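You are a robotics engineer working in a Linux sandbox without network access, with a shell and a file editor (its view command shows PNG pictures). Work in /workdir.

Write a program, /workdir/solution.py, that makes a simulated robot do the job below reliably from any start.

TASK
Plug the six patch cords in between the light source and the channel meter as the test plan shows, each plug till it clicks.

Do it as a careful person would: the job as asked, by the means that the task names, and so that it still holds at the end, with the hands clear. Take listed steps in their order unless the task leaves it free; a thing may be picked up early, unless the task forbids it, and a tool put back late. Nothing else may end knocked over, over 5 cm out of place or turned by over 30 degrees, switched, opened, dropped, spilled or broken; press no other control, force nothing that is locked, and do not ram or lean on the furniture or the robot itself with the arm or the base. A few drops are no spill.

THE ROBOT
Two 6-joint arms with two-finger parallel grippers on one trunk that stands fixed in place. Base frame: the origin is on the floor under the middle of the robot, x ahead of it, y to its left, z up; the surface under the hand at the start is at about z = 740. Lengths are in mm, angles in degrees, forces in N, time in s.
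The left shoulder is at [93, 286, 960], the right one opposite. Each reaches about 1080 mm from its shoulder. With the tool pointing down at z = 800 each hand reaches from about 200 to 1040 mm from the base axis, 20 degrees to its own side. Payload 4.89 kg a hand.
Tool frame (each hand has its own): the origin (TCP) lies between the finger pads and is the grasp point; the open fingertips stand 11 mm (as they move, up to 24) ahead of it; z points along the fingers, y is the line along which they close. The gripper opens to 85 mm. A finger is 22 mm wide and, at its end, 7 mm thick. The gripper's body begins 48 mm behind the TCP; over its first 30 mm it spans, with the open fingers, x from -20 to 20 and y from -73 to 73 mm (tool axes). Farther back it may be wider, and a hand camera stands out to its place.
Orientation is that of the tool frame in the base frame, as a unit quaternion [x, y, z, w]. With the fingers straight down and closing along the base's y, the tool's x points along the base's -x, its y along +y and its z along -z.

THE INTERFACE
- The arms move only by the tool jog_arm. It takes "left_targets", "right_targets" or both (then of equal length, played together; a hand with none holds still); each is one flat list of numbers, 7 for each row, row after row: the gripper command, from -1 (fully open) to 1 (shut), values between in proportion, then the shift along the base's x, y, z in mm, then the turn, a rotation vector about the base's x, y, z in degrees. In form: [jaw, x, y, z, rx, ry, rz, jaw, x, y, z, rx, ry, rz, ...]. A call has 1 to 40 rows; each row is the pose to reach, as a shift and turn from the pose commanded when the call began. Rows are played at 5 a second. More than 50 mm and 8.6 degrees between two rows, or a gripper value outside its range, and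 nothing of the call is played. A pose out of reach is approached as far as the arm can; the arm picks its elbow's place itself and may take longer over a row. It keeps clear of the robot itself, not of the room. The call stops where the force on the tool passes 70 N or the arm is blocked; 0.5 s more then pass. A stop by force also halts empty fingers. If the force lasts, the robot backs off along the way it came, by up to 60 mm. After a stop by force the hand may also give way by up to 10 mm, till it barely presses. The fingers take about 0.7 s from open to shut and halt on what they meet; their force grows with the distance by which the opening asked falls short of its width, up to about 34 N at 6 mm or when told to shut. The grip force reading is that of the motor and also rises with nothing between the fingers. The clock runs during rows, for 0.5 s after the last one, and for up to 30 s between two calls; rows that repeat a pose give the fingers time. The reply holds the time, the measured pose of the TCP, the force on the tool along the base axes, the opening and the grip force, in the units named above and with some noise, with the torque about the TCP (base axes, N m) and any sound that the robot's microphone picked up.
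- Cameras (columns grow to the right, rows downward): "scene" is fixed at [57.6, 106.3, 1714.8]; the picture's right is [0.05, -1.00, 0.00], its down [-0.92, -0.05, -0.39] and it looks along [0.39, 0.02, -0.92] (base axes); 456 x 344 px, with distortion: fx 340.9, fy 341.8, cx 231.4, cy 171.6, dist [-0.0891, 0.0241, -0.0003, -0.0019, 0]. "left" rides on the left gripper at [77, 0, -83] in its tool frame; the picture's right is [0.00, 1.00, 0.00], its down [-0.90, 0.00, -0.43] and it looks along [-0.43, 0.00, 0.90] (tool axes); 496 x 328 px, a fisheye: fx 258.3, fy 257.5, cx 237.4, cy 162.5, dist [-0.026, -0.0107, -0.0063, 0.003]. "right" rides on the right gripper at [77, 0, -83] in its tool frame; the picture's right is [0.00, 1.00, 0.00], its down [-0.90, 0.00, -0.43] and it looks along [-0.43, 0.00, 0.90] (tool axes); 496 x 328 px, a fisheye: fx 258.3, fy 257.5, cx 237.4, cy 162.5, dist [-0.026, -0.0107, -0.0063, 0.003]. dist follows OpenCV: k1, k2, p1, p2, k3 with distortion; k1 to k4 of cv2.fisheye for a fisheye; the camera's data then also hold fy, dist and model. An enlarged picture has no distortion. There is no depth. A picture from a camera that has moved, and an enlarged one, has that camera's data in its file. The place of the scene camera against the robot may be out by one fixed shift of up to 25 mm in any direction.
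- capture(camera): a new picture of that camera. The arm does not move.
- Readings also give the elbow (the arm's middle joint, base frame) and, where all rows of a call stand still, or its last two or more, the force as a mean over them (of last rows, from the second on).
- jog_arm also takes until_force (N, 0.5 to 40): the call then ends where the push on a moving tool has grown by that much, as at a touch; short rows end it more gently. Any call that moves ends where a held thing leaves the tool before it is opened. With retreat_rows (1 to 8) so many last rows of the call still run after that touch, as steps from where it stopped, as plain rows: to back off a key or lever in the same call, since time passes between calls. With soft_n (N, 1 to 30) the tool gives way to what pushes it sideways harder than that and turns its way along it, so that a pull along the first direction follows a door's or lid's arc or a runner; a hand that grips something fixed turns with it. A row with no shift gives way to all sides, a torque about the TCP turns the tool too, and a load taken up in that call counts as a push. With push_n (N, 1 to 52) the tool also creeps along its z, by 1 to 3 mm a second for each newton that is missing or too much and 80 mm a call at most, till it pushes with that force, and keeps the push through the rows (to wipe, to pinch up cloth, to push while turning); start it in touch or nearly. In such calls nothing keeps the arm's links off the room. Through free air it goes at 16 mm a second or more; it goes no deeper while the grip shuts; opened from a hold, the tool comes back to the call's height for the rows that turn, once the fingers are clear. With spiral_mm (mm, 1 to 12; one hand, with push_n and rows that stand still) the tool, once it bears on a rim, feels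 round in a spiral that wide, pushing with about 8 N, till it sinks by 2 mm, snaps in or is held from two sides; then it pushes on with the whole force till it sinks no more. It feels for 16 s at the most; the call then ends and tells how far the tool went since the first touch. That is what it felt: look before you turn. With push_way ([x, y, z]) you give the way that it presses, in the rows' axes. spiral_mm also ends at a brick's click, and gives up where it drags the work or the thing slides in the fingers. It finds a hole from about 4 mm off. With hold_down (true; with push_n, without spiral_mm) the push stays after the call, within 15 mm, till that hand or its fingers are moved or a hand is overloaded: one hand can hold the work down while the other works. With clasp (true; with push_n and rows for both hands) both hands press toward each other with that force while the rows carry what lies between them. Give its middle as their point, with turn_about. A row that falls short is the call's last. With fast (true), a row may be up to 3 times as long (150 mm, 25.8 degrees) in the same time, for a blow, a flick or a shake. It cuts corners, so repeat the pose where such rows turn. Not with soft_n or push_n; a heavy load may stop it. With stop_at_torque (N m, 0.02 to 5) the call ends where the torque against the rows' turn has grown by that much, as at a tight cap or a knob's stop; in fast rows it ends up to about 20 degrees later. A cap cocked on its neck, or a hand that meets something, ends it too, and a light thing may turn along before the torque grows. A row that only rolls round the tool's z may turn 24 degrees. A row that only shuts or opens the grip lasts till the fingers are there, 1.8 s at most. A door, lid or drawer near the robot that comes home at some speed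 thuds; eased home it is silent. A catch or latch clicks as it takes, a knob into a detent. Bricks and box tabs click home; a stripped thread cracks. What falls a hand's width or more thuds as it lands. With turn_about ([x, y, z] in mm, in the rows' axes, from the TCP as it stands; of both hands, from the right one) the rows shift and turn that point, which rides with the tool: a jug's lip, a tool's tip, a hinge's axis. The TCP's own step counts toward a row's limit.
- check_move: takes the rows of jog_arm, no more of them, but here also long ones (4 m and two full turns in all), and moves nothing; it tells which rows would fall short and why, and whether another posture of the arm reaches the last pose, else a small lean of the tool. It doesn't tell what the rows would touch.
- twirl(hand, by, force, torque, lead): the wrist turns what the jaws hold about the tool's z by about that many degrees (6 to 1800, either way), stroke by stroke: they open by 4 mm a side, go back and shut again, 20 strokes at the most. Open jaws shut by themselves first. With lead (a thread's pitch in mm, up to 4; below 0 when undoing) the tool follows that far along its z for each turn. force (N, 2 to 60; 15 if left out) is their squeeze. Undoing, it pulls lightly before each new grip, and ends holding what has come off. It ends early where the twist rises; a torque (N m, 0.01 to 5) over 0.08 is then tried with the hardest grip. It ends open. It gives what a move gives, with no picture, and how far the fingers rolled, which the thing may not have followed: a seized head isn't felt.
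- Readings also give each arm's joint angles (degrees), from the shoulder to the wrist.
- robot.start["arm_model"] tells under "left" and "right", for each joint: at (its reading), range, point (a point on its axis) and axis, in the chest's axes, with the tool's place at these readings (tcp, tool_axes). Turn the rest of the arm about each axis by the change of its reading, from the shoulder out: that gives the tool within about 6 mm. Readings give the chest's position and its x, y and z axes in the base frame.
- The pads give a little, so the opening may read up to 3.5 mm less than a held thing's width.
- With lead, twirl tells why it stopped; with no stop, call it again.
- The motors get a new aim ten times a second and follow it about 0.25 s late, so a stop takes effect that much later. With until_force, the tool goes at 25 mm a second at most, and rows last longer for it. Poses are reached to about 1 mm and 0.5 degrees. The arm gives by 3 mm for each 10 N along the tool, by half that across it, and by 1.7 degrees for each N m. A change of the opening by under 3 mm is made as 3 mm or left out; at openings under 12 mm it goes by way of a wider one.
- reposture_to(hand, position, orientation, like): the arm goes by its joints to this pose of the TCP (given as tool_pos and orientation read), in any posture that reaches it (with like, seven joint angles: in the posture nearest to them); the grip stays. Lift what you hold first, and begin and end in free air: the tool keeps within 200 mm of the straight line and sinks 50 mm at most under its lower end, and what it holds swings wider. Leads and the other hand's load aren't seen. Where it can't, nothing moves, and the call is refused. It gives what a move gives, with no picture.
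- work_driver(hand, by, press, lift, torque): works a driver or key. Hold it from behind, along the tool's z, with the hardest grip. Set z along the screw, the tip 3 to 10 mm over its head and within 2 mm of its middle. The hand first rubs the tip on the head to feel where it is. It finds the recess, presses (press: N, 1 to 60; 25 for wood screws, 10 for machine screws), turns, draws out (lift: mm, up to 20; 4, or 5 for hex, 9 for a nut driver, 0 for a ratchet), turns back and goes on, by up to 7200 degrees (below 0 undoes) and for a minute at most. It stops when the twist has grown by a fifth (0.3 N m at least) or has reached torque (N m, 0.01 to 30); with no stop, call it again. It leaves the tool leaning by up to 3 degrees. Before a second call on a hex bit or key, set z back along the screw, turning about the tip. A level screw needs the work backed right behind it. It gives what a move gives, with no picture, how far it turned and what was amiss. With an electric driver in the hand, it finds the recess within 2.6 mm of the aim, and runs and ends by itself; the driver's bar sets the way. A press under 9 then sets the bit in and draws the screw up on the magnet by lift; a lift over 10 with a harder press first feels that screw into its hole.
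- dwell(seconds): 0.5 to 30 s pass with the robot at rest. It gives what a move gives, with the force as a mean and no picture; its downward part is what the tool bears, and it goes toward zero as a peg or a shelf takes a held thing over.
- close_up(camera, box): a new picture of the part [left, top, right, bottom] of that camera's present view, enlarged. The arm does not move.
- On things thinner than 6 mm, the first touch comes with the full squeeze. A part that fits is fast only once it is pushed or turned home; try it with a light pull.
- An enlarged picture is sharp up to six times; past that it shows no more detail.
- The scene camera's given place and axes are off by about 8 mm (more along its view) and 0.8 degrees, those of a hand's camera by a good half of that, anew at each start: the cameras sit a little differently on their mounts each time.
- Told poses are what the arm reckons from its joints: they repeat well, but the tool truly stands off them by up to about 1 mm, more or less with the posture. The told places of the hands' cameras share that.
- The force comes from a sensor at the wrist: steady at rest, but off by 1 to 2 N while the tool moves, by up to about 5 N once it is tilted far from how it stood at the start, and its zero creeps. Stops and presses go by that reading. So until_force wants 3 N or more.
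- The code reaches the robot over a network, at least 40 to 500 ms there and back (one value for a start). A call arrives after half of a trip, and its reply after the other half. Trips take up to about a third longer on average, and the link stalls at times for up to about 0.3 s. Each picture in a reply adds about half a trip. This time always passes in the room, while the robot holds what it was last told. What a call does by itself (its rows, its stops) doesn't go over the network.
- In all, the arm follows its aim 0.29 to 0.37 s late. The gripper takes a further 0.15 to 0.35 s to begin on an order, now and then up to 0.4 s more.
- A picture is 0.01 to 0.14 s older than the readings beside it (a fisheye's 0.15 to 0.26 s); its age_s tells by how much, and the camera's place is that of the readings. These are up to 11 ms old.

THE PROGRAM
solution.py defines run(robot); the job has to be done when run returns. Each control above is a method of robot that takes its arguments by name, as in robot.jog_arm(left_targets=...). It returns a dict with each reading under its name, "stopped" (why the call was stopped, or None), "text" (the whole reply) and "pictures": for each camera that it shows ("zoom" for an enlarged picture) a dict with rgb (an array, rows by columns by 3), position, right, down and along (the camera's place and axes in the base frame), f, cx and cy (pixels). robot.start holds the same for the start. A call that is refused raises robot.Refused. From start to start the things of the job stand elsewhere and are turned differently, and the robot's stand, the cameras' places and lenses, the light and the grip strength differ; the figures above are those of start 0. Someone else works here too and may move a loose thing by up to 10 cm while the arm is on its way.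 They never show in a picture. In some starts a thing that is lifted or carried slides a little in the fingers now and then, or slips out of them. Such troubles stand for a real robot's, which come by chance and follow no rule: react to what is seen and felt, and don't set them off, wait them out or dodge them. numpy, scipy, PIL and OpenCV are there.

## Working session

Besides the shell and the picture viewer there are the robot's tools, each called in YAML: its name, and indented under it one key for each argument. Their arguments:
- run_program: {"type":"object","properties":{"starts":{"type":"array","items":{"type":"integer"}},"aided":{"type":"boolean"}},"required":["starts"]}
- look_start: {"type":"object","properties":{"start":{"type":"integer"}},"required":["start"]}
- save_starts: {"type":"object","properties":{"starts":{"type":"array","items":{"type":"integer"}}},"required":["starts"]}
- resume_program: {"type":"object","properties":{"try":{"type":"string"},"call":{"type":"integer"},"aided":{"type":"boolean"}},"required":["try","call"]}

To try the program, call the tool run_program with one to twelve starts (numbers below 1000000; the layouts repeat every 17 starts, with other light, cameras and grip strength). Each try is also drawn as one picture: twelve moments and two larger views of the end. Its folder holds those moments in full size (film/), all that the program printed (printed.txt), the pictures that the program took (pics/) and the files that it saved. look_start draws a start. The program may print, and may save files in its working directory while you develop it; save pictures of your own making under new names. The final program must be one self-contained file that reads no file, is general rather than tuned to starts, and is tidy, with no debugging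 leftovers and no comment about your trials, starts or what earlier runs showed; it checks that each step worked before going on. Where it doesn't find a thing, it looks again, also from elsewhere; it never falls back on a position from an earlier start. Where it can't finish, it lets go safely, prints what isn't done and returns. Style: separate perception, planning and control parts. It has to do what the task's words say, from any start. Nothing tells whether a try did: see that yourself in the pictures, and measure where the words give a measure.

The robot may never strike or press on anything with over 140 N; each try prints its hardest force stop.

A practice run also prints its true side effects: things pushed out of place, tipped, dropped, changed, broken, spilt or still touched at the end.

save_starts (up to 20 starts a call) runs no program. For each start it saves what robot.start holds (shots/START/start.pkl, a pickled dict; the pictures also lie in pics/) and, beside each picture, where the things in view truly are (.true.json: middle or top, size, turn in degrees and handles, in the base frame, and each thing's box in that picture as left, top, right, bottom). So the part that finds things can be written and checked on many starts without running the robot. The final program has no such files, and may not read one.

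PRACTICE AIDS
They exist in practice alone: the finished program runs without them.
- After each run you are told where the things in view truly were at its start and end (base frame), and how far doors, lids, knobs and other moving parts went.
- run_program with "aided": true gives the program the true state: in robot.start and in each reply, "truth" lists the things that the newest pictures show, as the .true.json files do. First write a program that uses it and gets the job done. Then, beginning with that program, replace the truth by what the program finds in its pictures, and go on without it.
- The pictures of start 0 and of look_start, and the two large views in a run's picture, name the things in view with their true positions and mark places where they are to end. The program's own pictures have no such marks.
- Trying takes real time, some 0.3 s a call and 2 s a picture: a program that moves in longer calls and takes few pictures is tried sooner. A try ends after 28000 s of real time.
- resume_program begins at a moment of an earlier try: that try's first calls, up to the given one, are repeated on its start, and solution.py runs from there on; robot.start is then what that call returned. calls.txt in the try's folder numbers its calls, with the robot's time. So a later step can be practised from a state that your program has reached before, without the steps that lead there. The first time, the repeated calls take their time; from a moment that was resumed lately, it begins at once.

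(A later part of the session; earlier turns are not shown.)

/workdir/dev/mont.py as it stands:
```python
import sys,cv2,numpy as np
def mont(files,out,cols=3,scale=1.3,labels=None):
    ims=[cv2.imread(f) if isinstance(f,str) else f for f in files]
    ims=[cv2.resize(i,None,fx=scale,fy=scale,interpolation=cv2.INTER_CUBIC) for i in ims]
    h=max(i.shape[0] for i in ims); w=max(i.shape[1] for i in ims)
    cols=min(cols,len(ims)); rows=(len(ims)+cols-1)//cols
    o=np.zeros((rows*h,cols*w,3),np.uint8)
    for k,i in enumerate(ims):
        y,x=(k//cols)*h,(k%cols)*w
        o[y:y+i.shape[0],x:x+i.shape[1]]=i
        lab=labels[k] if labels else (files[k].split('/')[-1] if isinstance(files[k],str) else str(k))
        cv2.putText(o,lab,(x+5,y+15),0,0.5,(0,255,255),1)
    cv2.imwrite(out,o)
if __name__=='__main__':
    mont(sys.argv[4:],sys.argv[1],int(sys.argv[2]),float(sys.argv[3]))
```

run_program:
  starts: [18,20,22,26,27,28,29,30]
  aided: true

```text
start 18: the program ran to its end; ended at 36 s after 34 calls; force stops 0; side effects: none; picture: runs/006_start18/film.png
truly, at the start (base frame, mm): orange patch cord middle [326.0, 319.0, 742.0]; orange plug middle [463.0, 301.0, 745.0], turned -108.0 degrees; orange plug middle [448.0, 255.0, 745.0], turned -108.0 degrees; blue patch cord middle [347.0, 215.0, 742.0]; blue plug middle [483.0, 193.0, 745.0], turned -108.0 degrees; blue plug middle [467.0, 148.0, 745.0], turned -113.0 degrees; teal patch cord middle [369.0, 134.0, 742.0]; teal plug middle [500.0, 90.0, 745.0], turned -120.0 degrees; teal plug middle [477.0, 47.0, 745.0], turned -120.0 degrees; green patch cord middle [344.0, -90.0, 742.0]; green plug middle [461.0, -16.0, 745.0], turned -69.0 degrees; green plug middle [477.0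, -61.0, 745.0], turned -70.0 degrees; purple patch cord middle [339.0, -133.0, 743.0]; purple plug middle [476.0, -110.0, 745.0], turned -89.0 degrees; purple plug middle [473.0, -157.0, 745.0], turned -92.0 degrees; yellow patch cord middle [343.0, -223.0, 742.0]
truly, at the end (base frame, mm): orange patch cord middle [326.0, 319.0, 742.0]; orange plug middle [463.0, 301.0, 745.0], turned -108.0 degrees; orange plug middle [448.0, 255.0, 745.0], turned -108.0 degrees; blue patch cord middle [347.0, 215.0, 742.0]; blue plug middle [483.0, 193.0, 745.0], turned -108.0 degrees; blue plug middle [467.0, 148.0, 745.0], turned -113.0 degrees; teal patch cord middle [369.0, 134.0, 742.0]; teal plug middle [500.0, 90.0, 745.0], turned -120.0 degrees; teal plug middle [477.0, 47.0, 745.0], turned -120.0 degrees; green patch cord middle [344.0, -90.0, 742.0]; green plug middle [461.0, -16.0, 745.0], turned -69.0 degrees; green plug middle [477.0, -61.0, 745.0], turned -70.0 degrees; purple patch cord middle [339.0, -133.0, 743.0]; purple plug middle [476.0, -110.0, 745.0], turned -89.0 degrees; purple plug middle [473.0, -157.0, 745.0], turned -92.0 degrees; yellow patch cord middle [343.0, -223.0, 742.0]
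40.0, 751.0]}, {'name': 'blue plug', 'centre': [467.0, 148.0, 745.0], 'size': [14.0, 11.0, 54.0], 'yaw': -113.0, 'tilt': 90, 'foot_top_z': [740.0, 751.0]}, {'name': 'teal patch cord', 'centre': [369.0, 134.0, 742.0], 'corners': [[279.0, 164.0, 741.0], [455.0, 60.0, 745.0], [478.0, 102.0, 745.0], [295.0, 194.0, 741.0]], 'top_z': 745.0}, {'name': 'teal plug', 'centre': [500.0, 90.0, 745.0], 'size': [14.0, 11.0, 54.0], 'yaw': -120.0, 'tilt': 90, 'foot_top_z': [740.0, 751.0]}, {'name': 'teal plug', 'centre': [477.0, 47.0, 745.0], 'size': [14.0, 11.0, 54.0], 'yaw': -120.0, 'tilt': 90, 'foot_top_z': [740.0, 751.0]}, {'name': 'green patch cord', 'centre': [344.0, -90.0, 742.0], 'corners': [[253.0, -112.0, 741.0], [264.0, -144.0, 741.0], [454.0, -69.0, 745.0], [438.0, -25.0, 745.0]], 'top_z': 745.0}, {'name': 'green plug', 'centre': [461.0, -16.0, 745.0], 'size': [14.0, 11.0, 54.0], 'yaw': -69.0, 'tilt': 90, 'foot_top_z': [740.0, 751.0]}, {'name': 'green plug', 'centre': [477.0, -61.0, 745.0], 'size': [14.0, 11.0, 54.0], 'yaw': -70.0, 'tilt': 90, 'foot_top_z': [740.0, 751.0]}, {'name': 'purple patch cord', 'centre': [339.0, -133.0, 743.0], 'corners': [[243.0, -116.0, 744.0], [246.0, -150.0, 742.0], [448.0, -157.0, 745.0], [451.0, -111.0, 745.0]], 'top_z': 745.0}, {'name': 'purple plug', 'centre': [476.0, -110.0, 745.0], 'size': [14.0, 11.0, 54.0], 'yaw': -89.0, 'tilt': 90, 'foot_top_z': [740.0, 751.0]}, {'name': 'purple plug', 'centre': [473.0, -157.0, 745.0], 'size': [14.0, 11.0, 54.0], 'yaw': -92.0, 'tilt': 90, 'foot_top_z': [740.0, 751.0]}, {'name': 'yellow patch cord', 'centre': [343.0, -223.0, 742.0], 'corners': [[250.0, -219.0, 741.0], [446.0, -271.0, 745.0], [456.0, -224.0, 745.0], [255.0, -183.0, 741.0]], 'top_z': 745.0}], 'pictures': {}}
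move right [ 480. -450. 1080.] -> [479.8, -450.6, 1080.2] F [-0.3, -0.4, -0.1] open 85.1 None [] t 21.9 real 1.5
move left [ 413.13  120.   1009.68] -> [412.7, 119.9, 1009.6] F [-0.9, 1.2, 1.0] open 85.1 None [] t 25.4 real 2.1
cap left real 1.2
zoom left real 1.0
zoom left real 0.9
move left [ 520.34   60.   1098.99] -> [520.9, 60.4, 1098.9] F [0.0, 0.7, 0.6] open 85.1 None [] t 28.6 real 1.5
cap left real 0.7
zoom left real 0.7
move left [466.91 120.   934.15] -> [466.4, 120.0, 934.6] F [0.7, -0.3, 0.1] open 85.1 None [] t 32.4 real 2.1
cap left real 1.1
zoom left real 0.8
move left [466.91 300.   934.15] -> [466.8, 300.3, 933.8] F [0.2, -0.4, -0.8] open 85.1 None [] t 35.5 real 1.5
cap left real 1.0
zoom left real 0.8

start 20: the program ran to its end; ended at 36 s after 34 calls; force stops 0; side effects: none; picture: runs/006_start20/film.png
truly, at the start (base frame, mm): orange patch cord middle [354.0, 334.0, 742.0]; orange plug middle [482.0, 384.0, 745.0], turned -78.0 degrees; orange plug middle [492.0, 337.0, 745.0], turned -78.0 degrees; blue patch cord middle [356.0, 261.0, 743.0]; blue plug middle [489.0, 228.0, 745.0], turned -111.0 degrees; blue plug middle [472.0, 184.0, 745.0], turned -112.0 degrees; teal patch cord middle [359.0, 76.0, 744.0]; teal plug middle [482.0, 132.0, 745.0], turned -79.0 degrees; teal plug middle [498.0, 87.0, 745.0], turned -77.0 degrees; green patch cord middle [364.0, 44.0, 742.0]; green plug middle [499.0, 43.0, 745.0], turned -93.0 degrees; green plug middle [495.0, -5.0, 745.0], turned -102.0 degrees; purple patch cord middle [334.0, -34.0, 742.0]; purple plug middle [469.0, -61.0, 745.0], turned -111.0 degrees; purple plug middle [452.0, -106.0, 745.0], turned -111.0 degrees; yellow patch cord middle [262.0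, -240.0, 742.0]
truly, at the end (base frame, mm): orange patch cord middle [354.0, 334.0, 742.0]; orange plug middle [482.0, 384.0, 745.0], turned -78.0 degrees; orange plug middle [492.0, 337.0, 745.0], turned -78.0 degrees; blue patch cord middle [356.0, 261.0, 743.0]; blue plug middle [489.0, 228.0, 745.0], turned -111.0 degrees; blue plug middle [472.0, 184.0, 745.0], turned -112.0 degrees; teal patch cord middle [359.0, 76.0, 744.0]; teal plug middle [482.0, 132.0, 745.0], turned -79.0 degrees; teal plug middle [498.0, 87.0, 745.0], turned -77.0 degrees; green patch cord middle [364.0, 44.0, 742.0]; green plug middle [499.0, 43.0, 745.0], turned -93.0 degrees; green plug middle [495.0, -5.0, 745.0], turned -102.0 degrees; purple patch cord middle [334.0, -34.0, 742.0]; purple plug middle [469.0, -61.0, 745.0], turned -111.0 degrees; purple plug middle [452.0, -106.0, 745.0], turned -111.0 degrees; yellow patch cord middle [262.0, -240.0, 742.0]
0, 'foot_top_z': [740.0, 751.0]}, {'name': 'blue plug', 'centre': [472.0, 184.0, 745.0], 'size': [14.0, 11.0, 54.0], 'yaw': -112.0, 'tilt': 90, 'foot_top_z': [740.0, 751.0]}, {'name': 'teal patch cord', 'centre': [359.0, 76.0, 744.0], 'corners': [[265.0, 69.0, 745.0], [271.0, 36.0, 745.0], [474.0, 81.0, 745.0], [458.0, 127.0, 745.0]], 'top_z': 746.0}, {'name': 'teal plug', 'centre': [482.0, 132.0, 745.0], 'size': [14.0, 11.0, 54.0], 'yaw': -79.0, 'tilt': 90, 'foot_top_z': [740.0, 751.0]}, {'name': 'teal plug', 'centre': [498.0, 87.0, 745.0], 'size': [14.0, 11.0, 54.0], 'yaw': -77.0, 'tilt': 90, 'foot_top_z': [740.0, 751.0]}, {'name': 'green patch cord', 'centre': [364.0, 44.0, 742.0], 'corners': [[268.0, 49.0, 741.0], [470.0, 0.0, 745.0], [474.0, 44.0, 745.0], [276.0, 81.0, 743.0]], 'top_z': 745.0}, {'name': 'green plug',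 'centre': [499.0, 43.0, 745.0], 'size': [14.0, 11.0, 54.0], 'yaw': -93.0, 'tilt': 90, 'foot_top_z': [740.0, 751.0]}, {'name': 'green plug', 'centre': [495.0, -5.0, 745.0], 'size': [14.0, 11.0, 54.0], 'yaw': -102.0, 'tilt': 90, 'foot_top_z': [740.0, 751.0]}, {'name': 'purple patch cord', 'centre': [334.0, -34.0, 742.0], 'corners': [[243.0, -16.0, 741.0], [428.0, -97.0, 745.0], [446.0, -52.0, 745.0], [253.0, 19.0, 741.0]], 'top_z': 745.0}, {'name': 'purple plug', 'centre': [469.0, -61.0, 745.0], 'size': [14.0, 11.0, 54.0], 'yaw': -111.0, 'tilt': 90, 'foot_top_z': [740.0, 751.0]}, {'name': 'purple plug', 'centre': [452.0, -106.0, 745.0], 'size': [14.0, 11.0, 54.0], 'yaw': -111.0, 'tilt': 90, 'foot_top_z': [740.0, 751.0]}, {'name': 'yellow patch cord', 'centre': [262.0, -240.0, 742.0], 'corners': [[170.0, -269.0, 741.0], [190.0, -299.0, 741.0], [371.0, -207.0, 745.0], [347.0, -165.0, 745.0]], 'top_z': 745.0}], 'pictures': {}}
move right [ 480. -450. 1080.] -> [479.8, -450.2, 1080.6] F [0.0, 0.2, -0.3] open 85.1 None [] t 21.4 real 1.4
move left [ 413.13  120.   1009.68] -> [412.7, 120.1, 1009.8] F [0.6, 0.8, 1.6] open 85.1 None [] t 24.6 real 2.3
cap left real 0.8
zoom left real 1.1
zoom left real 1.0
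move left [ 520.34   60.   1098.99] -> [520.3, 59.9, 1098.9] F [0.5, 1.4, 1.3] open 85.1 None [] t 28.1 real 1.5
cap left real 1.0
zoom left real 0.7
move left [466.91 120.   934.15] -> [467.1, 119.9, 934.3] F [-0.1, -1.2, -0.2] open 85.1 None [] t 32.1 real 2.1
cap left real 0.8
zoom left real 1.0
move left [466.91 300.   934.15] -> [467.1, 300.3, 934.0] F [0.2, -1.0, -0.4] open 85.1 None [] t 35.2 real 1.4
cap left real 0.9
zoom left real 0.9

start 22: the program ran to its end; ended at 44 s after 34 calls; force stops 0; side effects: none; picture: runs/006_start22/film.png
truly, at the start (base frame, mm): orange patch cord middle [361.0, 307.0, 742.0]; orange plug middle [498.0, 322.0, 745.0], turned -94.0 degrees; orange plug middle [495.0, 274.0, 745.0], turned -94.0 degrees; blue patch cord middle [380.0, 217.0, 742.0]; blue plug middle [517.0, 231.0, 745.0], turned -94.0 degrees; blue plug middle [514.0, 183.0, 745.0], turned -94.0 degrees; teal patch cord middle [368.0, 115.0, 742.0]; teal plug middle [506.0, 121.0, 745.0], turned -98.0 degrees; teal plug middle [499.0, 73.0, 745.0], turned -98.0 degrees; green patch cord middle [371.0, -13.0, 742.0]; green plug middle [506.0, 17.0, 745.0], turned -88.0 degrees; green plug middle [508.0, -31.0, 745.0], turned -88.0 degrees; purple patch cord middle [383.0, -96.0, 742.0]; purple plug middle [517.0, -67.0, 745.0], turned -88.0 degrees; purple plug middle [519.0, -115.0, 745.0], turned -88.0 degrees; yellow patch cord middle [361.0, -173.0, 742.0]
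truly, at the end (base frame, mm): orange patch cord middle [361.0, 307.0, 742.0]; orange plug middle [498.0, 322.0, 745.0], turned -94.0 degrees; orange plug middle [495.0, 274.0, 745.0], turned -94.0 degrees; blue patch cord middle [380.0, 217.0, 742.0]; blue plug middle [517.0, 231.0, 745.0], turned -94.0 degrees; blue plug middle [514.0, 183.0, 745.0], turned -94.0 degrees; teal patch cord middle [368.0, 115.0, 742.0]; teal plug middle [506.0, 121.0, 745.0], turned -98.0 degrees; teal plug middle [499.0, 73.0, 745.0], turned -98.0 degrees; green patch cord middle [371.0, -13.0, 742.0]; green plug middle [506.0, 17.0, 745.0], turned -88.0 degrees; green plug middle [508.0, -31.0, 745.0], turned -88.0 degrees; purple patch cord middle [383.0, -96.0, 742.0]; purple plug middle [517.0, -67.0, 745.0], turned -88.0 degrees; purple plug middle [519.0, -115.0, 745.0], turned -88.0 degrees; yellow patch cord middle [361.0, -173.0, 742.0]
top_z': [740.0, 751.0]}, {'name': 'blue plug', 'centre': [514.0, 183.0, 745.0], 'size': [14.0, 11.0, 54.0], 'yaw': -94.0, 'tilt': 90, 'foot_top_z': [740.0, 751.0]}, {'name': 'teal patch cord', 'centre': [368.0, 115.0, 742.0], 'corners': [[271.0, 117.0, 741.0], [475.0, 76.0, 745.0], [481.0, 124.0, 745.0], [277.0, 147.0, 741.0]], 'top_z': 745.0}, {'name': 'teal plug', 'centre': [506.0, 121.0, 745.0], 'size': [14.0, 11.0, 54.0], 'yaw': -98.0, 'tilt': 90, 'foot_top_z': [740.0, 751.0]}, {'name': 'teal plug', 'centre': [499.0, 73.0, 745.0], 'size': [14.0, 11.0, 54.0], 'yaw': -98.0, 'tilt': 90, 'foot_top_z': [740.0, 751.0]}, {'name': 'green patch cord', 'centre': [371.0, -13.0, 742.0], 'corners': [[277.0, -2.0, 741.0], [278.0, -35.0, 741.0], [483.0, -32.0, 745.0], [481.0, 16.0, 745.0]], 'top_z': 745.0}, {'name': 'green plug', 'centre': [506.0, 17.0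, 745.0], 'size': [14.0, 11.0, 54.0], 'yaw': -88.0, 'tilt': 90, 'foot_top_z': [740.0, 751.0]}, {'name': 'green plug', 'centre': [508.0, -31.0, 745.0], 'size': [14.0, 11.0, 54.0], 'yaw': -88.0, 'tilt': 90, 'foot_top_z': [740.0, 751.0]}, {'name': 'purple patch cord', 'centre': [383.0, -96.0, 742.0], 'corners': [[287.0, -81.0, 741.0], [292.0, -117.0, 741.0], [494.0, -116.0, 745.0], [492.0, -68.0, 745.0]], 'top_z': 745.0}, {'name': 'purple plug', 'centre': [517.0, -67.0, 745.0], 'size': [14.0, 11.0, 54.0], 'yaw': -88.0, 'tilt': 90, 'foot_top_z': [740.0, 751.0]}, {'name': 'purple plug', 'centre': [519.0, -115.0, 745.0], 'size': [14.0, 11.0, 54.0], 'yaw': -88.0, 'tilt': 90, 'foot_top_z': [740.0, 751.0]}, {'name': 'yellow patch cord', 'centre': [361.0, -173.0, 742.0], 'corners': [[267.0, -183.0, 741.0], [471.0, -202.0, 745.0], [473.0, -154.0, 745.0], [268.0, -150.0, 741.0]], 'top_z': 745.0}], 'pictures': {}}
move right [ 480. -450. 1080.] -> [480.1, -450.3, 1080.1] F [0.1, 0.1, -0.4] open 85.3 None [] t 26.0 real 1.5
move left [ 413.13  120.   1009.68] -> [413.3, 120.3, 1009.7] F [0.1, 0.5, -0.1] open 85.3 None [] t 29.5 real 2.3
cap left real 0.8
zoom left real 1.1
zoom left real 1.1
move left [ 520.34   60.   1098.99] -> [520.7, 60.1, 1099.3] F [-0.2, 0.6, 0.1] open 85.3 None [] t 33.8 real 1.7
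cap left real 1.0
zoom left real 1.1
move left [466.91 120.   934.15] -> [466.7, 120.1, 933.9] F [-0.8, -0.4, -0.3] open 85.3 None [] t 38.6 real 2.1
cap left real 1.1
zoom left real 0.9
move left [466.91 300.   934.15] -> [467.0, 300.3, 933.8] F [-0.5, -0.1, 0.0] open 85.3 None [] t 42.2 real 1.5
cap left real 0.8
zoom left real 0.9

start 26: the program ran to its end; ended at 42 s after 34 calls; force stops 0; side effects: none; picture: runs/006_start26/film.png
truly, at the start (base frame, mm): orange patch cord middle [463.0, 320.0, 742.0]; orange plug middle [599.0, 344.0, 745.0], turned -90.0 degrees; orange plug middle [598.0, 296.0, 745.0], turned -90.0 degrees; blue patch cord middle [353.0, 189.0, 742.0]; blue plug middle [482.0, 236.0, 745.0], turned -80.0 degrees; blue plug middle [491.0, 189.0, 745.0], turned -80.0 degrees; teal patch cord middle [356.0, 57.0, 742.0]; teal plug middle [493.0, 74.0, 745.0], turned -93.0 degrees; teal plug middle [491.0, 26.0, 745.0], turned -93.0 degrees; green patch cord middle [323.0, -12.0, 742.0]; green plug middle [461.0, -10.0, 745.0], turned -99.0 degrees; green plug middle [453.0, -58.0, 745.0], turned -99.0 degrees; purple patch cord middle [297.0, -172.0, 743.0]; purple plug middle [420.0, -114.0, 745.0], turned -70.0 degrees; purple plug middle [430.0, -154.0, 745.0], turned -93.0 degrees; yellow patch cord middle [326.0, -212.0, 742.0]
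truly, at the end (base frame, mm): orange patch cord middle [463.0, 320.0, 742.0]; orange plug middle [599.0, 344.0, 745.0], turned -90.0 degrees; orange plug middle [598.0, 296.0, 745.0], turned -90.0 degrees; blue patch cord middle [353.0, 189.0, 742.0]; blue plug middle [482.0, 236.0, 745.0], turned -80.0 degrees; blue plug middle [491.0, 189.0, 745.0], turned -80.0 degrees; teal patch cord middle [356.0, 57.0, 742.0]; teal plug middle [493.0, 74.0, 745.0], turned -93.0 degrees; teal plug middle [491.0, 26.0, 745.0], turned -93.0 degrees; green patch cord middle [323.0, -12.0, 742.0]; green plug middle [461.0, -10.0, 745.0], turned -99.0 degrees; green plug middle [453.0, -58.0, 745.0], turned -99.0 degrees; purple patch cord middle [297.0, -172.0, 743.0]; purple plug middle [420.0, -114.0, 745.0], turned -70.0 degrees; purple plug middle [430.0, -154.0, 745.0], turned -93.0 degrees; yellow patch cord middle [326.0, -212.0, 742.0]
oot_top_z': [740.0, 751.0]}, {'name': 'blue plug', 'centre': [491.0, 189.0, 745.0], 'size': [14.0, 11.0, 54.0], 'yaw': -80.0, 'tilt': 90, 'foot_top_z': [740.0, 751.0]}, {'name': 'teal patch cord', 'centre': [356.0, 57.0, 742.0], 'corners': [[260.0, 50.0, 741.0], [466.0, 27.0, 745.0], [468.0, 75.0, 745.0], [263.0, 80.0, 741.0]], 'top_z': 745.0}, {'name': 'teal plug', 'centre': [493.0, 74.0, 745.0], 'size': [14.0, 11.0, 54.0], 'yaw': -93.0, 'tilt': 90, 'foot_top_z': [740.0, 751.0]}, {'name': 'teal plug', 'centre': [491.0, 26.0, 745.0], 'size': [14.0, 11.0, 54.0], 'yaw': -93.0, 'tilt': 90, 'foot_top_z': [740.0, 751.0]}, {'name': 'green patch cord', 'centre': [323.0, -12.0, 742.0], 'corners': [[227.0, -15.0, 741.0], [428.0, -54.0, 745.0], [436.0, -6.0, 745.0], [233.0, 17.0, 741.0]], 'top_z': 745.0}, {'name': 'green plug', 'centre': [461.0, -10.0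, 745.0], 'size': [14.0, 11.0, 54.0], 'yaw': -99.0, 'tilt': 90, 'foot_top_z': [740.0, 751.0]}, {'name': 'green plug', 'centre': [453.0, -58.0, 745.0], 'size': [14.0, 11.0, 54.0], 'yaw': -99.0, 'tilt': 90, 'foot_top_z': [740.0, 751.0]}, {'name': 'purple patch cord', 'centre': [297.0, -172.0, 743.0], 'corners': [[203.0, -193.0, 742.0], [217.0, -223.0, 744.0], [405.0, -153.0, 745.0], [396.0, -123.0, 745.0]], 'top_z': 745.0}, {'name': 'purple plug', 'centre': [420.0, -114.0, 745.0], 'size': [14.0, 11.0, 54.0], 'yaw': -70.0, 'tilt': 90, 'foot_top_z': [740.0, 751.0]}, {'name': 'purple plug', 'centre': [430.0, -154.0, 745.0], 'size': [14.0, 11.0, 54.0], 'yaw': -93.0, 'tilt': 90, 'foot_top_z': [740.0, 751.0]}, {'name': 'yellow patch cord', 'centre': [326.0, -212.0, 742.0], 'corners': [[232.0, -217.0, 741.0], [435.0, -246.0, 745.0], [437.0, -201.0, 745.0], [234.0, -183.0, 741.0]], 'top_z': 745.0}], 'pictures': {}}
move right [ 480. -450. 1080.] -> [480.2, -449.6, 1080.0] F [0.2, -0.5, 0.4] open 85.1 None [] t 25.1 real 1.6
move left [ 413.13  120.   1009.68] -> [413.2, 120.0, 1009.4] F [0.1, 0.8, 0.6] open 85.1 None [] t 28.6 real 2.1
cap left real 1.0
zoom left real 1.0
zoom left real 1.0
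move left [ 520.34   60.   1098.99] -> [520.2, 60.3, 1099.3] F [-0.3, 0.7, 0.8] open 85.1 None [] t 32.5 real 1.5
cap left real 1.0
zoom left real 0.8
move left [466.91 120.   934.15] -> [467.6, 119.6, 934.2] F [0.6, -1.0, 0.2] open 85.1 None [] t 36.8 real 2.1
cap left real 1.0
zoom left real 0.8
move left [466.91 300.   934.15] -> [465.9, 300.3, 933.8] F [0.3, -0.9, 0.4] open 85.1 None [] t 40.4 real 1.6
cap left real 0.9
zoom left real 1.0

start 27: the program ran to its end; ended at 27 s after 34 calls; force stops 0; side effects: none; picture: runs/006_start27/film.png
truly, at the start (base frame, mm): orange patch cord middle [476.0, 302.0, 742.0]; orange plug middle [607.0, 344.0, 745.0], turned -82.0 degrees; orange plug middle [614.0, 297.0, 745.0], turned -82.0 degrees; blue patch cord middle [369.0, 231.0, 742.0]; blue plug middle [507.0, 233.0, 745.0], turned -99.0 degrees; blue plug middle [499.0, 186.0, 745.0], turned -99.0 degrees; teal patch cord middle [384.0, 31.0, 742.0]; teal plug middle [502.0, 102.0, 745.0], turned -70.0 degrees; teal plug middle [519.0, 57.0, 745.0], turned -68.0 degrees; green patch cord middle [276.0, -20.0, 742.0]; green plug middle [414.0, -21.0, 746.0], turned -97.0 degrees; green plug middle [405.0, -67.0, 745.0], turned -101.0 degrees; purple patch cord middle [293.0, -136.0, 743.0]; purple plug middle [432.0, -113.0, 745.0], turned -86.0 degrees; purple plug middle [424.0, -159.0, 745.0], turned -98.0 degrees; yellow patch cord middle [306.0, -193.0, 742.0]
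truly, at the end (base frame, mm): orange patch cord middle [476.0, 302.0, 742.0]; orange plug middle [607.0, 344.0, 745.0], turned -82.0 degrees; orange plug middle [614.0, 297.0, 745.0], turned -82.0 degrees; blue patch cord middle [369.0, 231.0, 742.0]; blue plug middle [507.0, 233.0, 745.0], turned -99.0 degrees; blue plug middle [499.0, 186.0, 745.0], turned -99.0 degrees; teal patch cord middle [384.0, 31.0, 742.0]; teal plug middle [502.0, 102.0, 745.0], turned -70.0 degrees; teal plug middle [519.0, 57.0, 745.0], turned -68.0 degrees; green patch cord middle [276.0, -20.0, 742.0]; green plug middle [414.0, -21.0, 746.0], turned -97.0 degrees; green plug middle [405.0, -67.0, 745.0], turned -101.0 degrees; purple patch cord middle [293.0, -136.0, 743.0]; purple plug middle [432.0, -113.0, 745.0], turned -86.0 degrees; purple plug middle [424.0, -159.0, 745.0], turned -98.0 degrees; yellow patch cord middle [306.0, -193.0, 742.0]
_z': [740.0, 751.0]}, {'name': 'blue plug', 'centre': [499.0, 186.0, 745.0], 'size': [14.0, 11.0, 54.0], 'yaw': -99.0, 'tilt': 90, 'foot_top_z': [740.0, 751.0]}, {'name': 'teal patch cord', 'centre': [384.0, 31.0, 742.0], 'corners': [[289.0, 15.0, 745.0], [301.0, -16.0, 743.0], [496.0, 47.0, 745.0], [479.0, 93.0, 745.0]], 'top_z': 745.0}, {'name': 'teal plug', 'centre': [502.0, 102.0, 745.0], 'size': [14.0, 11.0, 54.0], 'yaw': -70.0, 'tilt': 90, 'foot_top_z': [740.0, 751.0]}, {'name': 'teal plug', 'centre': [519.0, 57.0, 745.0], 'size': [14.0, 11.0, 54.0], 'yaw': -68.0, 'tilt': 90, 'foot_top_z': [740.0, 751.0]}, {'name': 'green patch cord', 'centre': [276.0, -20.0, 742.0], 'corners': [[180.0, -20.0, 741.0], [381.0, -63.0, 745.0], [389.0, -17.0, 746.0], [186.0, 13.0, 741.0]], 'top_z': 746.0}, {'name': 'green plug', 'centre': [414.0, -21.0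, 746.0], 'size': [14.0, 11.0, 54.0], 'yaw': -97.0, 'tilt': 89, 'foot_top_z': [740.0, 752.0]}, {'name': 'green plug', 'centre': [405.0, -67.0, 745.0], 'size': [14.0, 11.0, 54.0], 'yaw': -101.0, 'tilt': 90, 'foot_top_z': [740.0, 751.0]}, {'name': 'purple patch cord', 'centre': [293.0, -136.0, 743.0], 'corners': [[199.0, -116.0, 742.0], [199.0, -150.0, 744.0], [400.0, -156.0, 745.0], [407.0, -115.0, 745.0]], 'top_z': 745.0}, {'name': 'purple plug', 'centre': [432.0, -113.0, 745.0], 'size': [14.0, 11.0, 54.0], 'yaw': -86.0, 'tilt': 90, 'foot_top_z': [740.0, 751.0]}, {'name': 'purple plug', 'centre': [424.0, -159.0, 745.0], 'size': [14.0, 11.0, 54.0], 'yaw': -98.0, 'tilt': 90, 'foot_top_z': [740.0, 751.0]}, {'name': 'yellow patch cord', 'centre': [306.0, -193.0, 742.0], 'corners': [[217.0, -161.0, 741.0], [393.0, -266.0, 745.0], [414.0, -225.0, 745.0], [233.0, -130.0, 741.0]], 'top_z': 745.0}], 'pictures': {}}
move right [ 480. -450. 1080.] -> [479.9, -450.2, 1080.5] F [-0.2, 0.6, 0.4] open 85.3 None [] t 16.1 real 1.4
move left [ 413.13  120.   1009.68] -> [413.0, 119.9, 1010.0] F [0.7, 0.0, 0.4] open 85.3 None [] t 19.1 real 1.9
cap left real 0.8
zoom left real 0.5
zoom left real 0.6
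move left [ 520.34   60.   1098.99] -> [519.8, 60.0, 1099.0] F [0.7, -0.3, 0.6] open 85.3 None [] t 21.2 real 1.2
cap left real 0.6
zoom left real 0.5
move left [466.91 120.   934.15] -> [467.8, 120.1, 934.1] F [-0.7, 0.1, -0.8] open 85.3 None [] t 24.3 real 1.9
cap left real 0.7
zoom left real 0.5
move left [466.91 300.   934.15] -> [465.8, 300.0, 934.0] F [-0.8, -0.3, -1.3] open 85.3 None [] t 26.5 real 1.4
cap left real 0.6
zoom left real 0.5

start 28: the program ran to its end; ended at 37 s after 34 calls; force stops 0; side effects: none; picture: runs/006_start28/film.png
truly, at the start (base frame, mm): orange patch cord middle [436.0, 207.0, 742.0]; orange plug middle [569.0, 171.0, 745.0], turned -115.0 degrees; orange plug middle [548.0, 127.0, 745.0], turned -115.0 degrees; blue patch cord middle [449.0, -31.0, 745.0]; blue plug middle [547.0, 65.0, 745.0], turned -58.0 degrees; blue plug middle [576.0, 26.0, 745.0], turned -55.0 degrees; teal patch cord middle [412.0, -37.0, 744.0]; teal plug middle [547.0, -22.0, 745.0], turned -101.0 degrees; teal plug middle [546.0, -73.0, 745.0], turned -84.0 degrees; green patch cord middle [456.0, -96.0, 743.0]; green plug middle [592.0, -115.0, 745.0], turned -106.0 degrees; green plug middle [579.0, -161.0, 745.0], turned -107.0 degrees; purple patch cord middle [406.0, -204.0, 742.0]; purple plug middle [543.0, -218.0, 745.0], turned -106.0 degrees; purple plug middle [530.0, -264.0, 745.0], turned -106.0 degrees; yellow patch cord middle [424.0, -337.0, 742.0]
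truly, at the end (base frame, mm): orange patch cord middle [436.0, 207.0, 742.0]; orange plug middle [569.0, 171.0, 745.0], turned -115.0 degrees; orange plug middle [548.0, 127.0, 745.0], turned -115.0 degrees; blue patch cord middle [449.0, -31.0, 745.0]; blue plug middle [547.0, 65.0, 745.0], turned -58.0 degrees; blue plug middle [576.0, 26.0, 745.0], turned -55.0 degrees; teal patch cord middle [412.0, -37.0, 744.0]; teal plug middle [547.0, -22.0, 745.0], turned -101.0 degrees; teal plug middle [546.0, -73.0, 745.0], turned -84.0 degrees; green patch cord middle [456.0, -96.0, 743.0]; green plug middle [592.0, -115.0, 745.0], turned -106.0 degrees; green plug middle [579.0, -161.0, 745.0], turned -107.0 degrees; purple patch cord middle [406.0, -204.0, 742.0]; purple plug middle [543.0, -218.0, 745.0], turned -106.0 degrees; purple plug middle [530.0, -264.0, 745.0], turned -106.0 degrees; yellow patch cord middle [424.0, -337.0, 742.0]
.0, 751.0]}, {'name': 'blue plug', 'centre': [576.0, 26.0, 745.0], 'size': [14.0, 11.0, 54.0], 'yaw': -55.0, 'tilt': 90, 'foot_top_z': [740.0, 751.0]}, {'name': 'teal patch cord', 'centre': [412.0, -37.0, 744.0], 'corners': [[320.0, -47.0, 743.0], [521.0, -76.0, 745.0], [523.0, -18.0, 745.0], [323.0, -10.0, 742.0]], 'top_z': 748.0}, {'name': 'teal plug', 'centre': [547.0, -22.0, 745.0], 'size': [14.0, 11.0, 54.0], 'yaw': -101.0, 'tilt': 90, 'foot_top_z': [740.0, 751.0]}, {'name': 'teal plug', 'centre': [546.0, -73.0, 745.0], 'size': [14.0, 11.0, 54.0], 'yaw': -84.0, 'tilt': 90, 'foot_top_z': [740.0, 751.0]}, {'name': 'green patch cord', 'centre': [456.0, -96.0, 743.0], 'corners': [[362.0, -84.0, 741.0], [555.0, -154.0, 745.0], [568.0, -108.0, 745.0], [371.0, -52.0, 746.0]], 'top_z': 747.0}, {'name': 'green plug', 'centre': [592.0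, -115.0, 745.0], 'size': [14.0, 11.0, 54.0], 'yaw': -106.0, 'tilt': 90, 'foot_top_z': [740.0, 751.0]}, {'name': 'green plug', 'centre': [579.0, -161.0, 745.0], 'size': [14.0, 11.0, 54.0], 'yaw': -107.0, 'tilt': 90, 'foot_top_z': [740.0, 751.0]}, {'name': 'purple patch cord', 'centre': [406.0, -204.0, 742.0], 'corners': [[313.0, -196.0, 741.0], [506.0, -257.0, 745.0], [519.0, -211.0, 745.0], [320.0, -160.0, 741.0]], 'top_z': 745.0}, {'name': 'purple plug', 'centre': [543.0, -218.0, 745.0], 'size': [14.0, 11.0, 54.0], 'yaw': -106.0, 'tilt': 90, 'foot_top_z': [740.0, 751.0]}, {'name': 'purple plug', 'centre': [530.0, -264.0, 745.0], 'size': [14.0, 11.0, 54.0], 'yaw': -106.0, 'tilt': 90, 'foot_top_z': [740.0, 751.0]}, {'name': 'yellow patch cord', 'centre': [424.0, -337.0, 742.0], 'corners': [[332.0, -343.0, 741.0], [532.0, -373.0, 745.0], [537.0, -325.0, 745.0], [333.0, -307.0, 741.0]], 'top_z': 745.0}], 'pictures': {}}
move right [ 480. -450. 1080.] -> [479.8, -450.3, 1080.6] F [0.1, 0.0, 0.1] open 85.2 None [] t 22.7 real 1.4
move left [ 413.13  120.   1009.68] -> [413.6, 120.1, 1010.1] F [0.0, 0.7, 0.3] open 85.2 None [] t 26.1 real 2.0
cap left real 0.8
zoom left real 0.8
zoom left real 0.7
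move left [ 520.34   60.   1098.99] -> [520.1, 60.4, 1098.9] F [-0.6, 0.1, -0.9] open 85.2 None [] t 29.2 real 1.4
cap left real 0.8
zoom left real 0.7
move left [466.91 120.   934.15] -> [466.8, 119.5, 934.4] F [0.9, 0.0, 1.3] open 85.2 None [] t 33.0 real 1.9
cap left real 0.8
zoom left real 0.7
move left [466.91 300.   934.15] -> [466.6, 300.4, 933.7] F [0.4, -0.4, 0.8] open 85.2 None [] t 36.0 real 1.4
cap left real 0.6
zoom left real 0.7

start 29: the program ran to its end; ended at 38 s after 34 calls; force stops 0; side effects: none; picture: runs/006_start29/film.png
truly, at the start (base frame, mm): orange patch cord middle [446.0, 254.0, 742.0]; orange plug middle [581.0, 282.0, 745.0], turned -88.0 degrees; orange plug middle [582.0, 234.0, 745.0], turned -88.0 degrees; blue patch cord middle [399.0, 92.0, 743.0]; blue plug middle [518.0, 165.0, 745.0], turned -68.0 degrees; blue plug middle [533.0, 120.0, 745.0], turned -71.0 degrees; teal patch cord middle [450.0, 53.0, 742.0]; teal plug middle [587.0, 71.0, 745.0], turned -92.0 degrees; teal plug middle [585.0, 23.0, 745.0], turned -93.0 degrees; green patch cord middle [386.0, -6.0, 743.0]; green plug middle [516.0, -11.0, 745.0], turned -97.0 degrees; green plug middle [516.0, -57.0, 745.0], turned -123.0 degrees; purple patch cord middle [424.0, -53.0, 743.0]; purple plug middle [542.0, -99.0, 745.0], turned -105.0 degrees; purple plug middle [534.0, -144.0, 745.0], turned -119.0 degrees; yellow patch cord middle [385.0, -224.0, 742.0]
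truly, at the end (base frame, mm): orange patch cord middle [446.0, 254.0, 742.0]; orange plug middle [581.0, 282.0, 745.0], turned -88.0 degrees; orange plug middle [582.0, 234.0, 745.0], turned -88.0 degrees; blue patch cord middle [399.0, 92.0, 743.0]; blue plug middle [518.0, 165.0, 745.0], turned -68.0 degrees; blue plug middle [533.0, 120.0, 745.0], turned -71.0 degrees; teal patch cord middle [450.0, 53.0, 742.0]; teal plug middle [587.0, 71.0, 745.0], turned -92.0 degrees; teal plug middle [585.0, 23.0, 745.0], turned -93.0 degrees; green patch cord middle [386.0, -6.0, 743.0]; green plug middle [516.0, -11.0, 745.0], turned -97.0 degrees; green plug middle [516.0, -57.0, 745.0], turned -123.0 degrees; purple patch cord middle [424.0, -53.0, 743.0]; purple plug middle [542.0, -99.0, 745.0], turned -105.0 degrees; purple plug middle [534.0, -144.0, 745.0], turned -119.0 degrees; yellow patch cord middle [385.0, -224.0, 742.0]
foot_top_z': [740.0, 751.0]}, {'name': 'blue plug', 'centre': [533.0, 120.0, 745.0], 'size': [14.0, 11.0, 54.0], 'yaw': -71.0, 'tilt': 90, 'foot_top_z': [740.0, 751.0]}, {'name': 'teal patch cord', 'centre': [450.0, 53.0, 742.0], 'corners': [[353.0, 47.0, 742.0], [560.0, 24.0, 745.0], [562.0, 72.0, 745.0], [357.0, 77.0, 741.0]], 'top_z': 745.0}, {'name': 'teal plug', 'centre': [587.0, 71.0, 745.0], 'size': [14.0, 11.0, 54.0], 'yaw': -92.0, 'tilt': 90, 'foot_top_z': [740.0, 751.0]}, {'name': 'teal plug', 'centre': [585.0, 23.0, 745.0], 'size': [14.0, 11.0, 54.0], 'yaw': -93.0, 'tilt': 90, 'foot_top_z': [740.0, 751.0]}, {'name': 'green patch cord', 'centre': [386.0, -6.0, 743.0], 'corners': [[291.0, -17.0, 741.0], [495.0, -43.0, 745.0], [491.0, -8.0, 745.0], [295.0, 15.0, 741.0]], 'top_z': 745.0}, {'name': 'green plug', 'centre': [516.0, -11.0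, 745.0], 'size': [14.0, 11.0, 54.0], 'yaw': -97.0, 'tilt': 90, 'foot_top_z': [740.0, 751.0]}, {'name': 'green plug', 'centre': [516.0, -57.0, 745.0], 'size': [14.0, 11.0, 54.0], 'yaw': -123.0, 'tilt': 90, 'foot_top_z': [740.0, 751.0]}, {'name': 'purple patch cord', 'centre': [424.0, -53.0, 743.0], 'corners': [[341.0, -8.0, 746.0], [512.0, -132.0, 745.0], [518.0, -92.0, 746.0], [356.0, 19.0, 746.0]], 'top_z': 747.0}, {'name': 'purple plug', 'centre': [542.0, -99.0, 745.0], 'size': [14.0, 11.0, 54.0], 'yaw': -105.0, 'tilt': 90, 'foot_top_z': [740.0, 751.0]}, {'name': 'purple plug', 'centre': [534.0, -144.0, 745.0], 'size': [14.0, 11.0, 54.0], 'yaw': -119.0, 'tilt': 90, 'foot_top_z': [740.0, 751.0]}, {'name': 'yellow patch cord', 'centre': [385.0, -224.0, 742.0], 'corners': [[292.0, -232.0, 741.0], [493.0, -260.0, 745.0], [498.0, -212.0, 745.0], [293.0, -195.0, 741.0]], 'top_z': 745.0}], 'pictures': {}}
move right [ 480. -450. 1080.] -> [480.1, -450.1, 1080.9] F [-0.3, 0.4, -0.3] open 85.3 None [] t 22.8 real 1.4
move left [ 413.13  120.   1009.68] -> [412.7, 119.5, 1009.6] F [0.5, 0.5, 0.4] open 85.3 None [] t 26.1 real 2.0
cap left real 1.0
zoom left real 0.8
zoom left real 0.8
move left [ 520.34   60.   1098.99] -> [520.2, 60.3, 1099.3] F [0.6, 1.2, 0.5] open 85.3 None [] t 29.5 real 1.4
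cap left real 0.8
zoom left real 0.8
move left [466.91 120.   934.15] -> [467.1, 120.0, 934.6] F [-0.3, -0.9, -0.3] open 85.3 None [] t 33.5 real 2.1
cap left real 0.9
zoom left real 0.8
move left [466.91 300.   934.15] -> [466.8, 300.7, 933.7] F [-0.5, -0.9, -0.4] open 85.3 None [] t 36.6 real 1.4
cap left real 0.7
zoom left real 0.7

start 30: the program ran to its end; ended at 32 s after 34 calls; force stops 0; side effects: none; picture: runs/006_start30/film.png
truly, at the start (base frame, mm): orange patch cord middle [401.0, 277.0, 743.0]; orange plug middle [506.0, 366.0, 746.0], turned -60.0 degrees; orange plug middle [530.0, 324.0, 746.0], turned -60.0 degrees; blue patch cord middle [408.0, 319.0, 742.0]; blue plug middle [536.0, 267.0, 745.0], turned -122.0 degrees; blue plug middle [511.0, 227.0, 745.0], turned -121.0 degrees; teal patch cord middle [407.0, 101.0, 742.0]; teal plug middle [530.0, 165.0, 745.0], turned -72.0 degrees; teal plug middle [543.0, 119.0, 745.0], turned -77.0 degrees; green patch cord middle [395.0, 48.0, 742.0]; green plug middle [531.0, 71.0, 745.0], turned -87.0 degrees; green plug middle [532.0, 24.0, 745.0], turned -91.0 degrees; purple patch cord middle [329.0, -87.0, 743.0]; purple plug middle [433.0, 4.0, 745.0], turned -59.0 degrees; purple plug middle [457.0, -37.0, 745.0], turned -59.0 degrees; yellow patch cord middle [335.0, -163.0, 742.0]
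truly, at the end (base frame, mm): orange patch cord middle [401.0, 277.0, 743.0]; orange plug middle [506.0, 366.0, 746.0], turned -60.0 degrees; orange plug middle [530.0, 324.0, 746.0], turned -60.0 degrees; blue patch cord middle [408.0, 319.0, 742.0]; blue plug middle [536.0, 267.0, 745.0], turned -122.0 degrees; blue plug middle [511.0, 227.0, 745.0], turned -121.0 degrees; teal patch cord middle [407.0, 101.0, 742.0]; teal plug middle [530.0, 165.0, 745.0], turned -72.0 degrees; teal plug middle [543.0, 119.0, 745.0], turned -77.0 degrees; green patch cord middle [395.0, 48.0, 742.0]; green plug middle [531.0, 71.0, 745.0], turned -87.0 degrees; green plug middle [532.0, 24.0, 745.0], turned -91.0 degrees; purple patch cord middle [329.0, -87.0, 743.0]; purple plug middle [433.0, 4.0, 745.0], turned -59.0 degrees; purple plug middle [457.0, -37.0, 745.0], turned -59.0 degrees; yellow patch cord middle [335.0, -163.0, 742.0]
0, 'foot_top_z': [740.0, 751.0]}, {'name': 'blue plug', 'centre': [511.0, 227.0, 745.0], 'size': [14.0, 11.0, 54.0], 'yaw': -121.0, 'tilt': 90, 'foot_top_z': [740.0, 751.0]}, {'name': 'teal patch cord', 'centre': [407.0, 101.0, 742.0], 'corners': [[313.0, 90.0, 742.0], [322.0, 58.0, 742.0], [518.0, 114.0, 745.0], [506.0, 158.0, 745.0]], 'top_z': 745.0}, {'name': 'teal plug', 'centre': [530.0, 165.0, 745.0], 'size': [14.0, 11.0, 54.0], 'yaw': -72.0, 'tilt': 90, 'foot_top_z': [740.0, 751.0]}, {'name': 'teal plug', 'centre': [543.0, 119.0, 745.0], 'size': [14.0, 11.0, 54.0], 'yaw': -77.0, 'tilt': 90, 'foot_top_z': [740.0, 751.0]}, {'name': 'green patch cord', 'centre': [395.0, 48.0, 742.0], 'corners': [[301.0, 63.0, 744.0], [302.0, 30.0, 742.0], [507.0, 24.0, 745.0], [506.0, 70.0, 745.0]], 'top_z': 745.0}, {'name': 'green plug', 'centre': [531.0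, 71.0, 745.0], 'size': [14.0, 11.0, 54.0], 'yaw': -87.0, 'tilt': 90, 'foot_top_z': [740.0, 751.0]}, {'name': 'green plug', 'centre': [532.0, 24.0, 745.0], 'size': [14.0, 11.0, 54.0], 'yaw': -91.0, 'tilt': 90, 'foot_top_z': [740.0, 751.0]}, {'name': 'purple patch cord', 'centre': [329.0, -87.0, 743.0], 'corners': [[239.0, -120.0, 742.0], [260.0, -150.0, 745.0], [436.0, -50.0, 745.0], [411.0, -9.0, 745.0]], 'top_z': 745.0}, {'name': 'purple plug', 'centre': [433.0, 4.0, 745.0], 'size': [14.0, 11.0, 54.0], 'yaw': -59.0, 'tilt': 90, 'foot_top_z': [740.0, 751.0]}, {'name': 'purple plug', 'centre': [457.0, -37.0, 745.0], 'size': [14.0, 11.0, 54.0], 'yaw': -59.0, 'tilt': 90, 'foot_top_z': [740.0, 751.0]}, {'name': 'yellow patch cord', 'centre': [335.0, -163.0, 742.0], 'corners': [[239.0, -152.0, 741.0], [246.0, -188.0, 741.0], [448.0, -176.0, 745.0], [443.0, -128.0, 745.0]], 'top_z': 745.0}], 'pictures': {}}
move right [ 480. -450. 1080.] -> [480.3, -450.5, 1080.7] F [0.9, 0.0, -0.8] open 85.2 None [] t 19.0 real 1.4
move left [ 413.13  120.   1009.68] -> [413.3, 120.1, 1010.1] F [0.3, 0.3, 0.7] open 85.2 None [] t 22.2 real 2.1
cap left real 0.8
zoom left real 0.7
zoom left real 0.8
move left [ 520.34   60.   1098.99] -> [520.2, 60.2, 1099.1] F [-0.2, -0.4, 0.8] open 85.2 None [] t 25.1 real 1.3
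cap left real 0.9
zoom left real 0.7
move left [466.91 120.   934.15] -> [466.8, 120.0, 933.9] F [0.3, -0.1, -0.2] open 85.2 None [] t 28.7 real 2.0
cap left real 0.7
zoom left real 0.8
move left [466.91 300.   934.15] -> [467.1, 300.3, 934.2] F [-0.3, 0.6, 0.0] open 85.2 None [] t 31.4 real 1.4
cap left real 0.8
zoom left real 0.7
```

```bash
cd /workdir; grep -a "stopped'" runs/006_start18/printed.txt | cut -c1-700 | sed "s/'truth.*//"; ls runs/006_start18/pics/*.png | xargs -n1 basename | tr '\n' ' '; F=""; for s in 18 20 22 26 27 28 29 30; do F="$F $(ls runs/006_start$s/pics/*_right.png | sed -n 2p) $(ls runs/006_start$s/pics/*_left.png | sed -n 2p)"; done; python3 dev/mont.py v/a.png 4 1 $F; python3 dev/mont.py v/b.png 5 0.8 $(ls runs/006_start28/pics/*.png | sed -n 4,23p)
```

```text
{'stopped': None, 'text': 'right hand would fall short: row 2 (row 2: joint 3 at its end (1 is at the shoulder); short by 224.0 mm and 0.0 degrees; no clear posture reaches the last pose from here)', 'right hand would fall short': 'row 2 (row 2: joint 3 at its end (1 is at the shoulder); short by 224.0 mm and 0.0 degrees; no clear posture reaches the last pose from here)', 
{'stopped': None, 'text': 'every row is in reach', 'every row is in reach': '', 
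{'stopped': None, 'text': 'every row is in reach', 'every row is in reach': '', 
000_left.png 000_right.png 000_scene.png 003_right.png 005_zoom.png 006_zoom.png 008_right.png 009_zoom.png 012_right.png 013_zoom.png 015_right.png 016_zoom.png 019_right.png 020_zoom.png 027_left.png 028_zoom.png 029_zoom.png 031_left.png 032_zoom.png 035_left.png 036_zoom.png 038_left.png 039_zoom.png 
```

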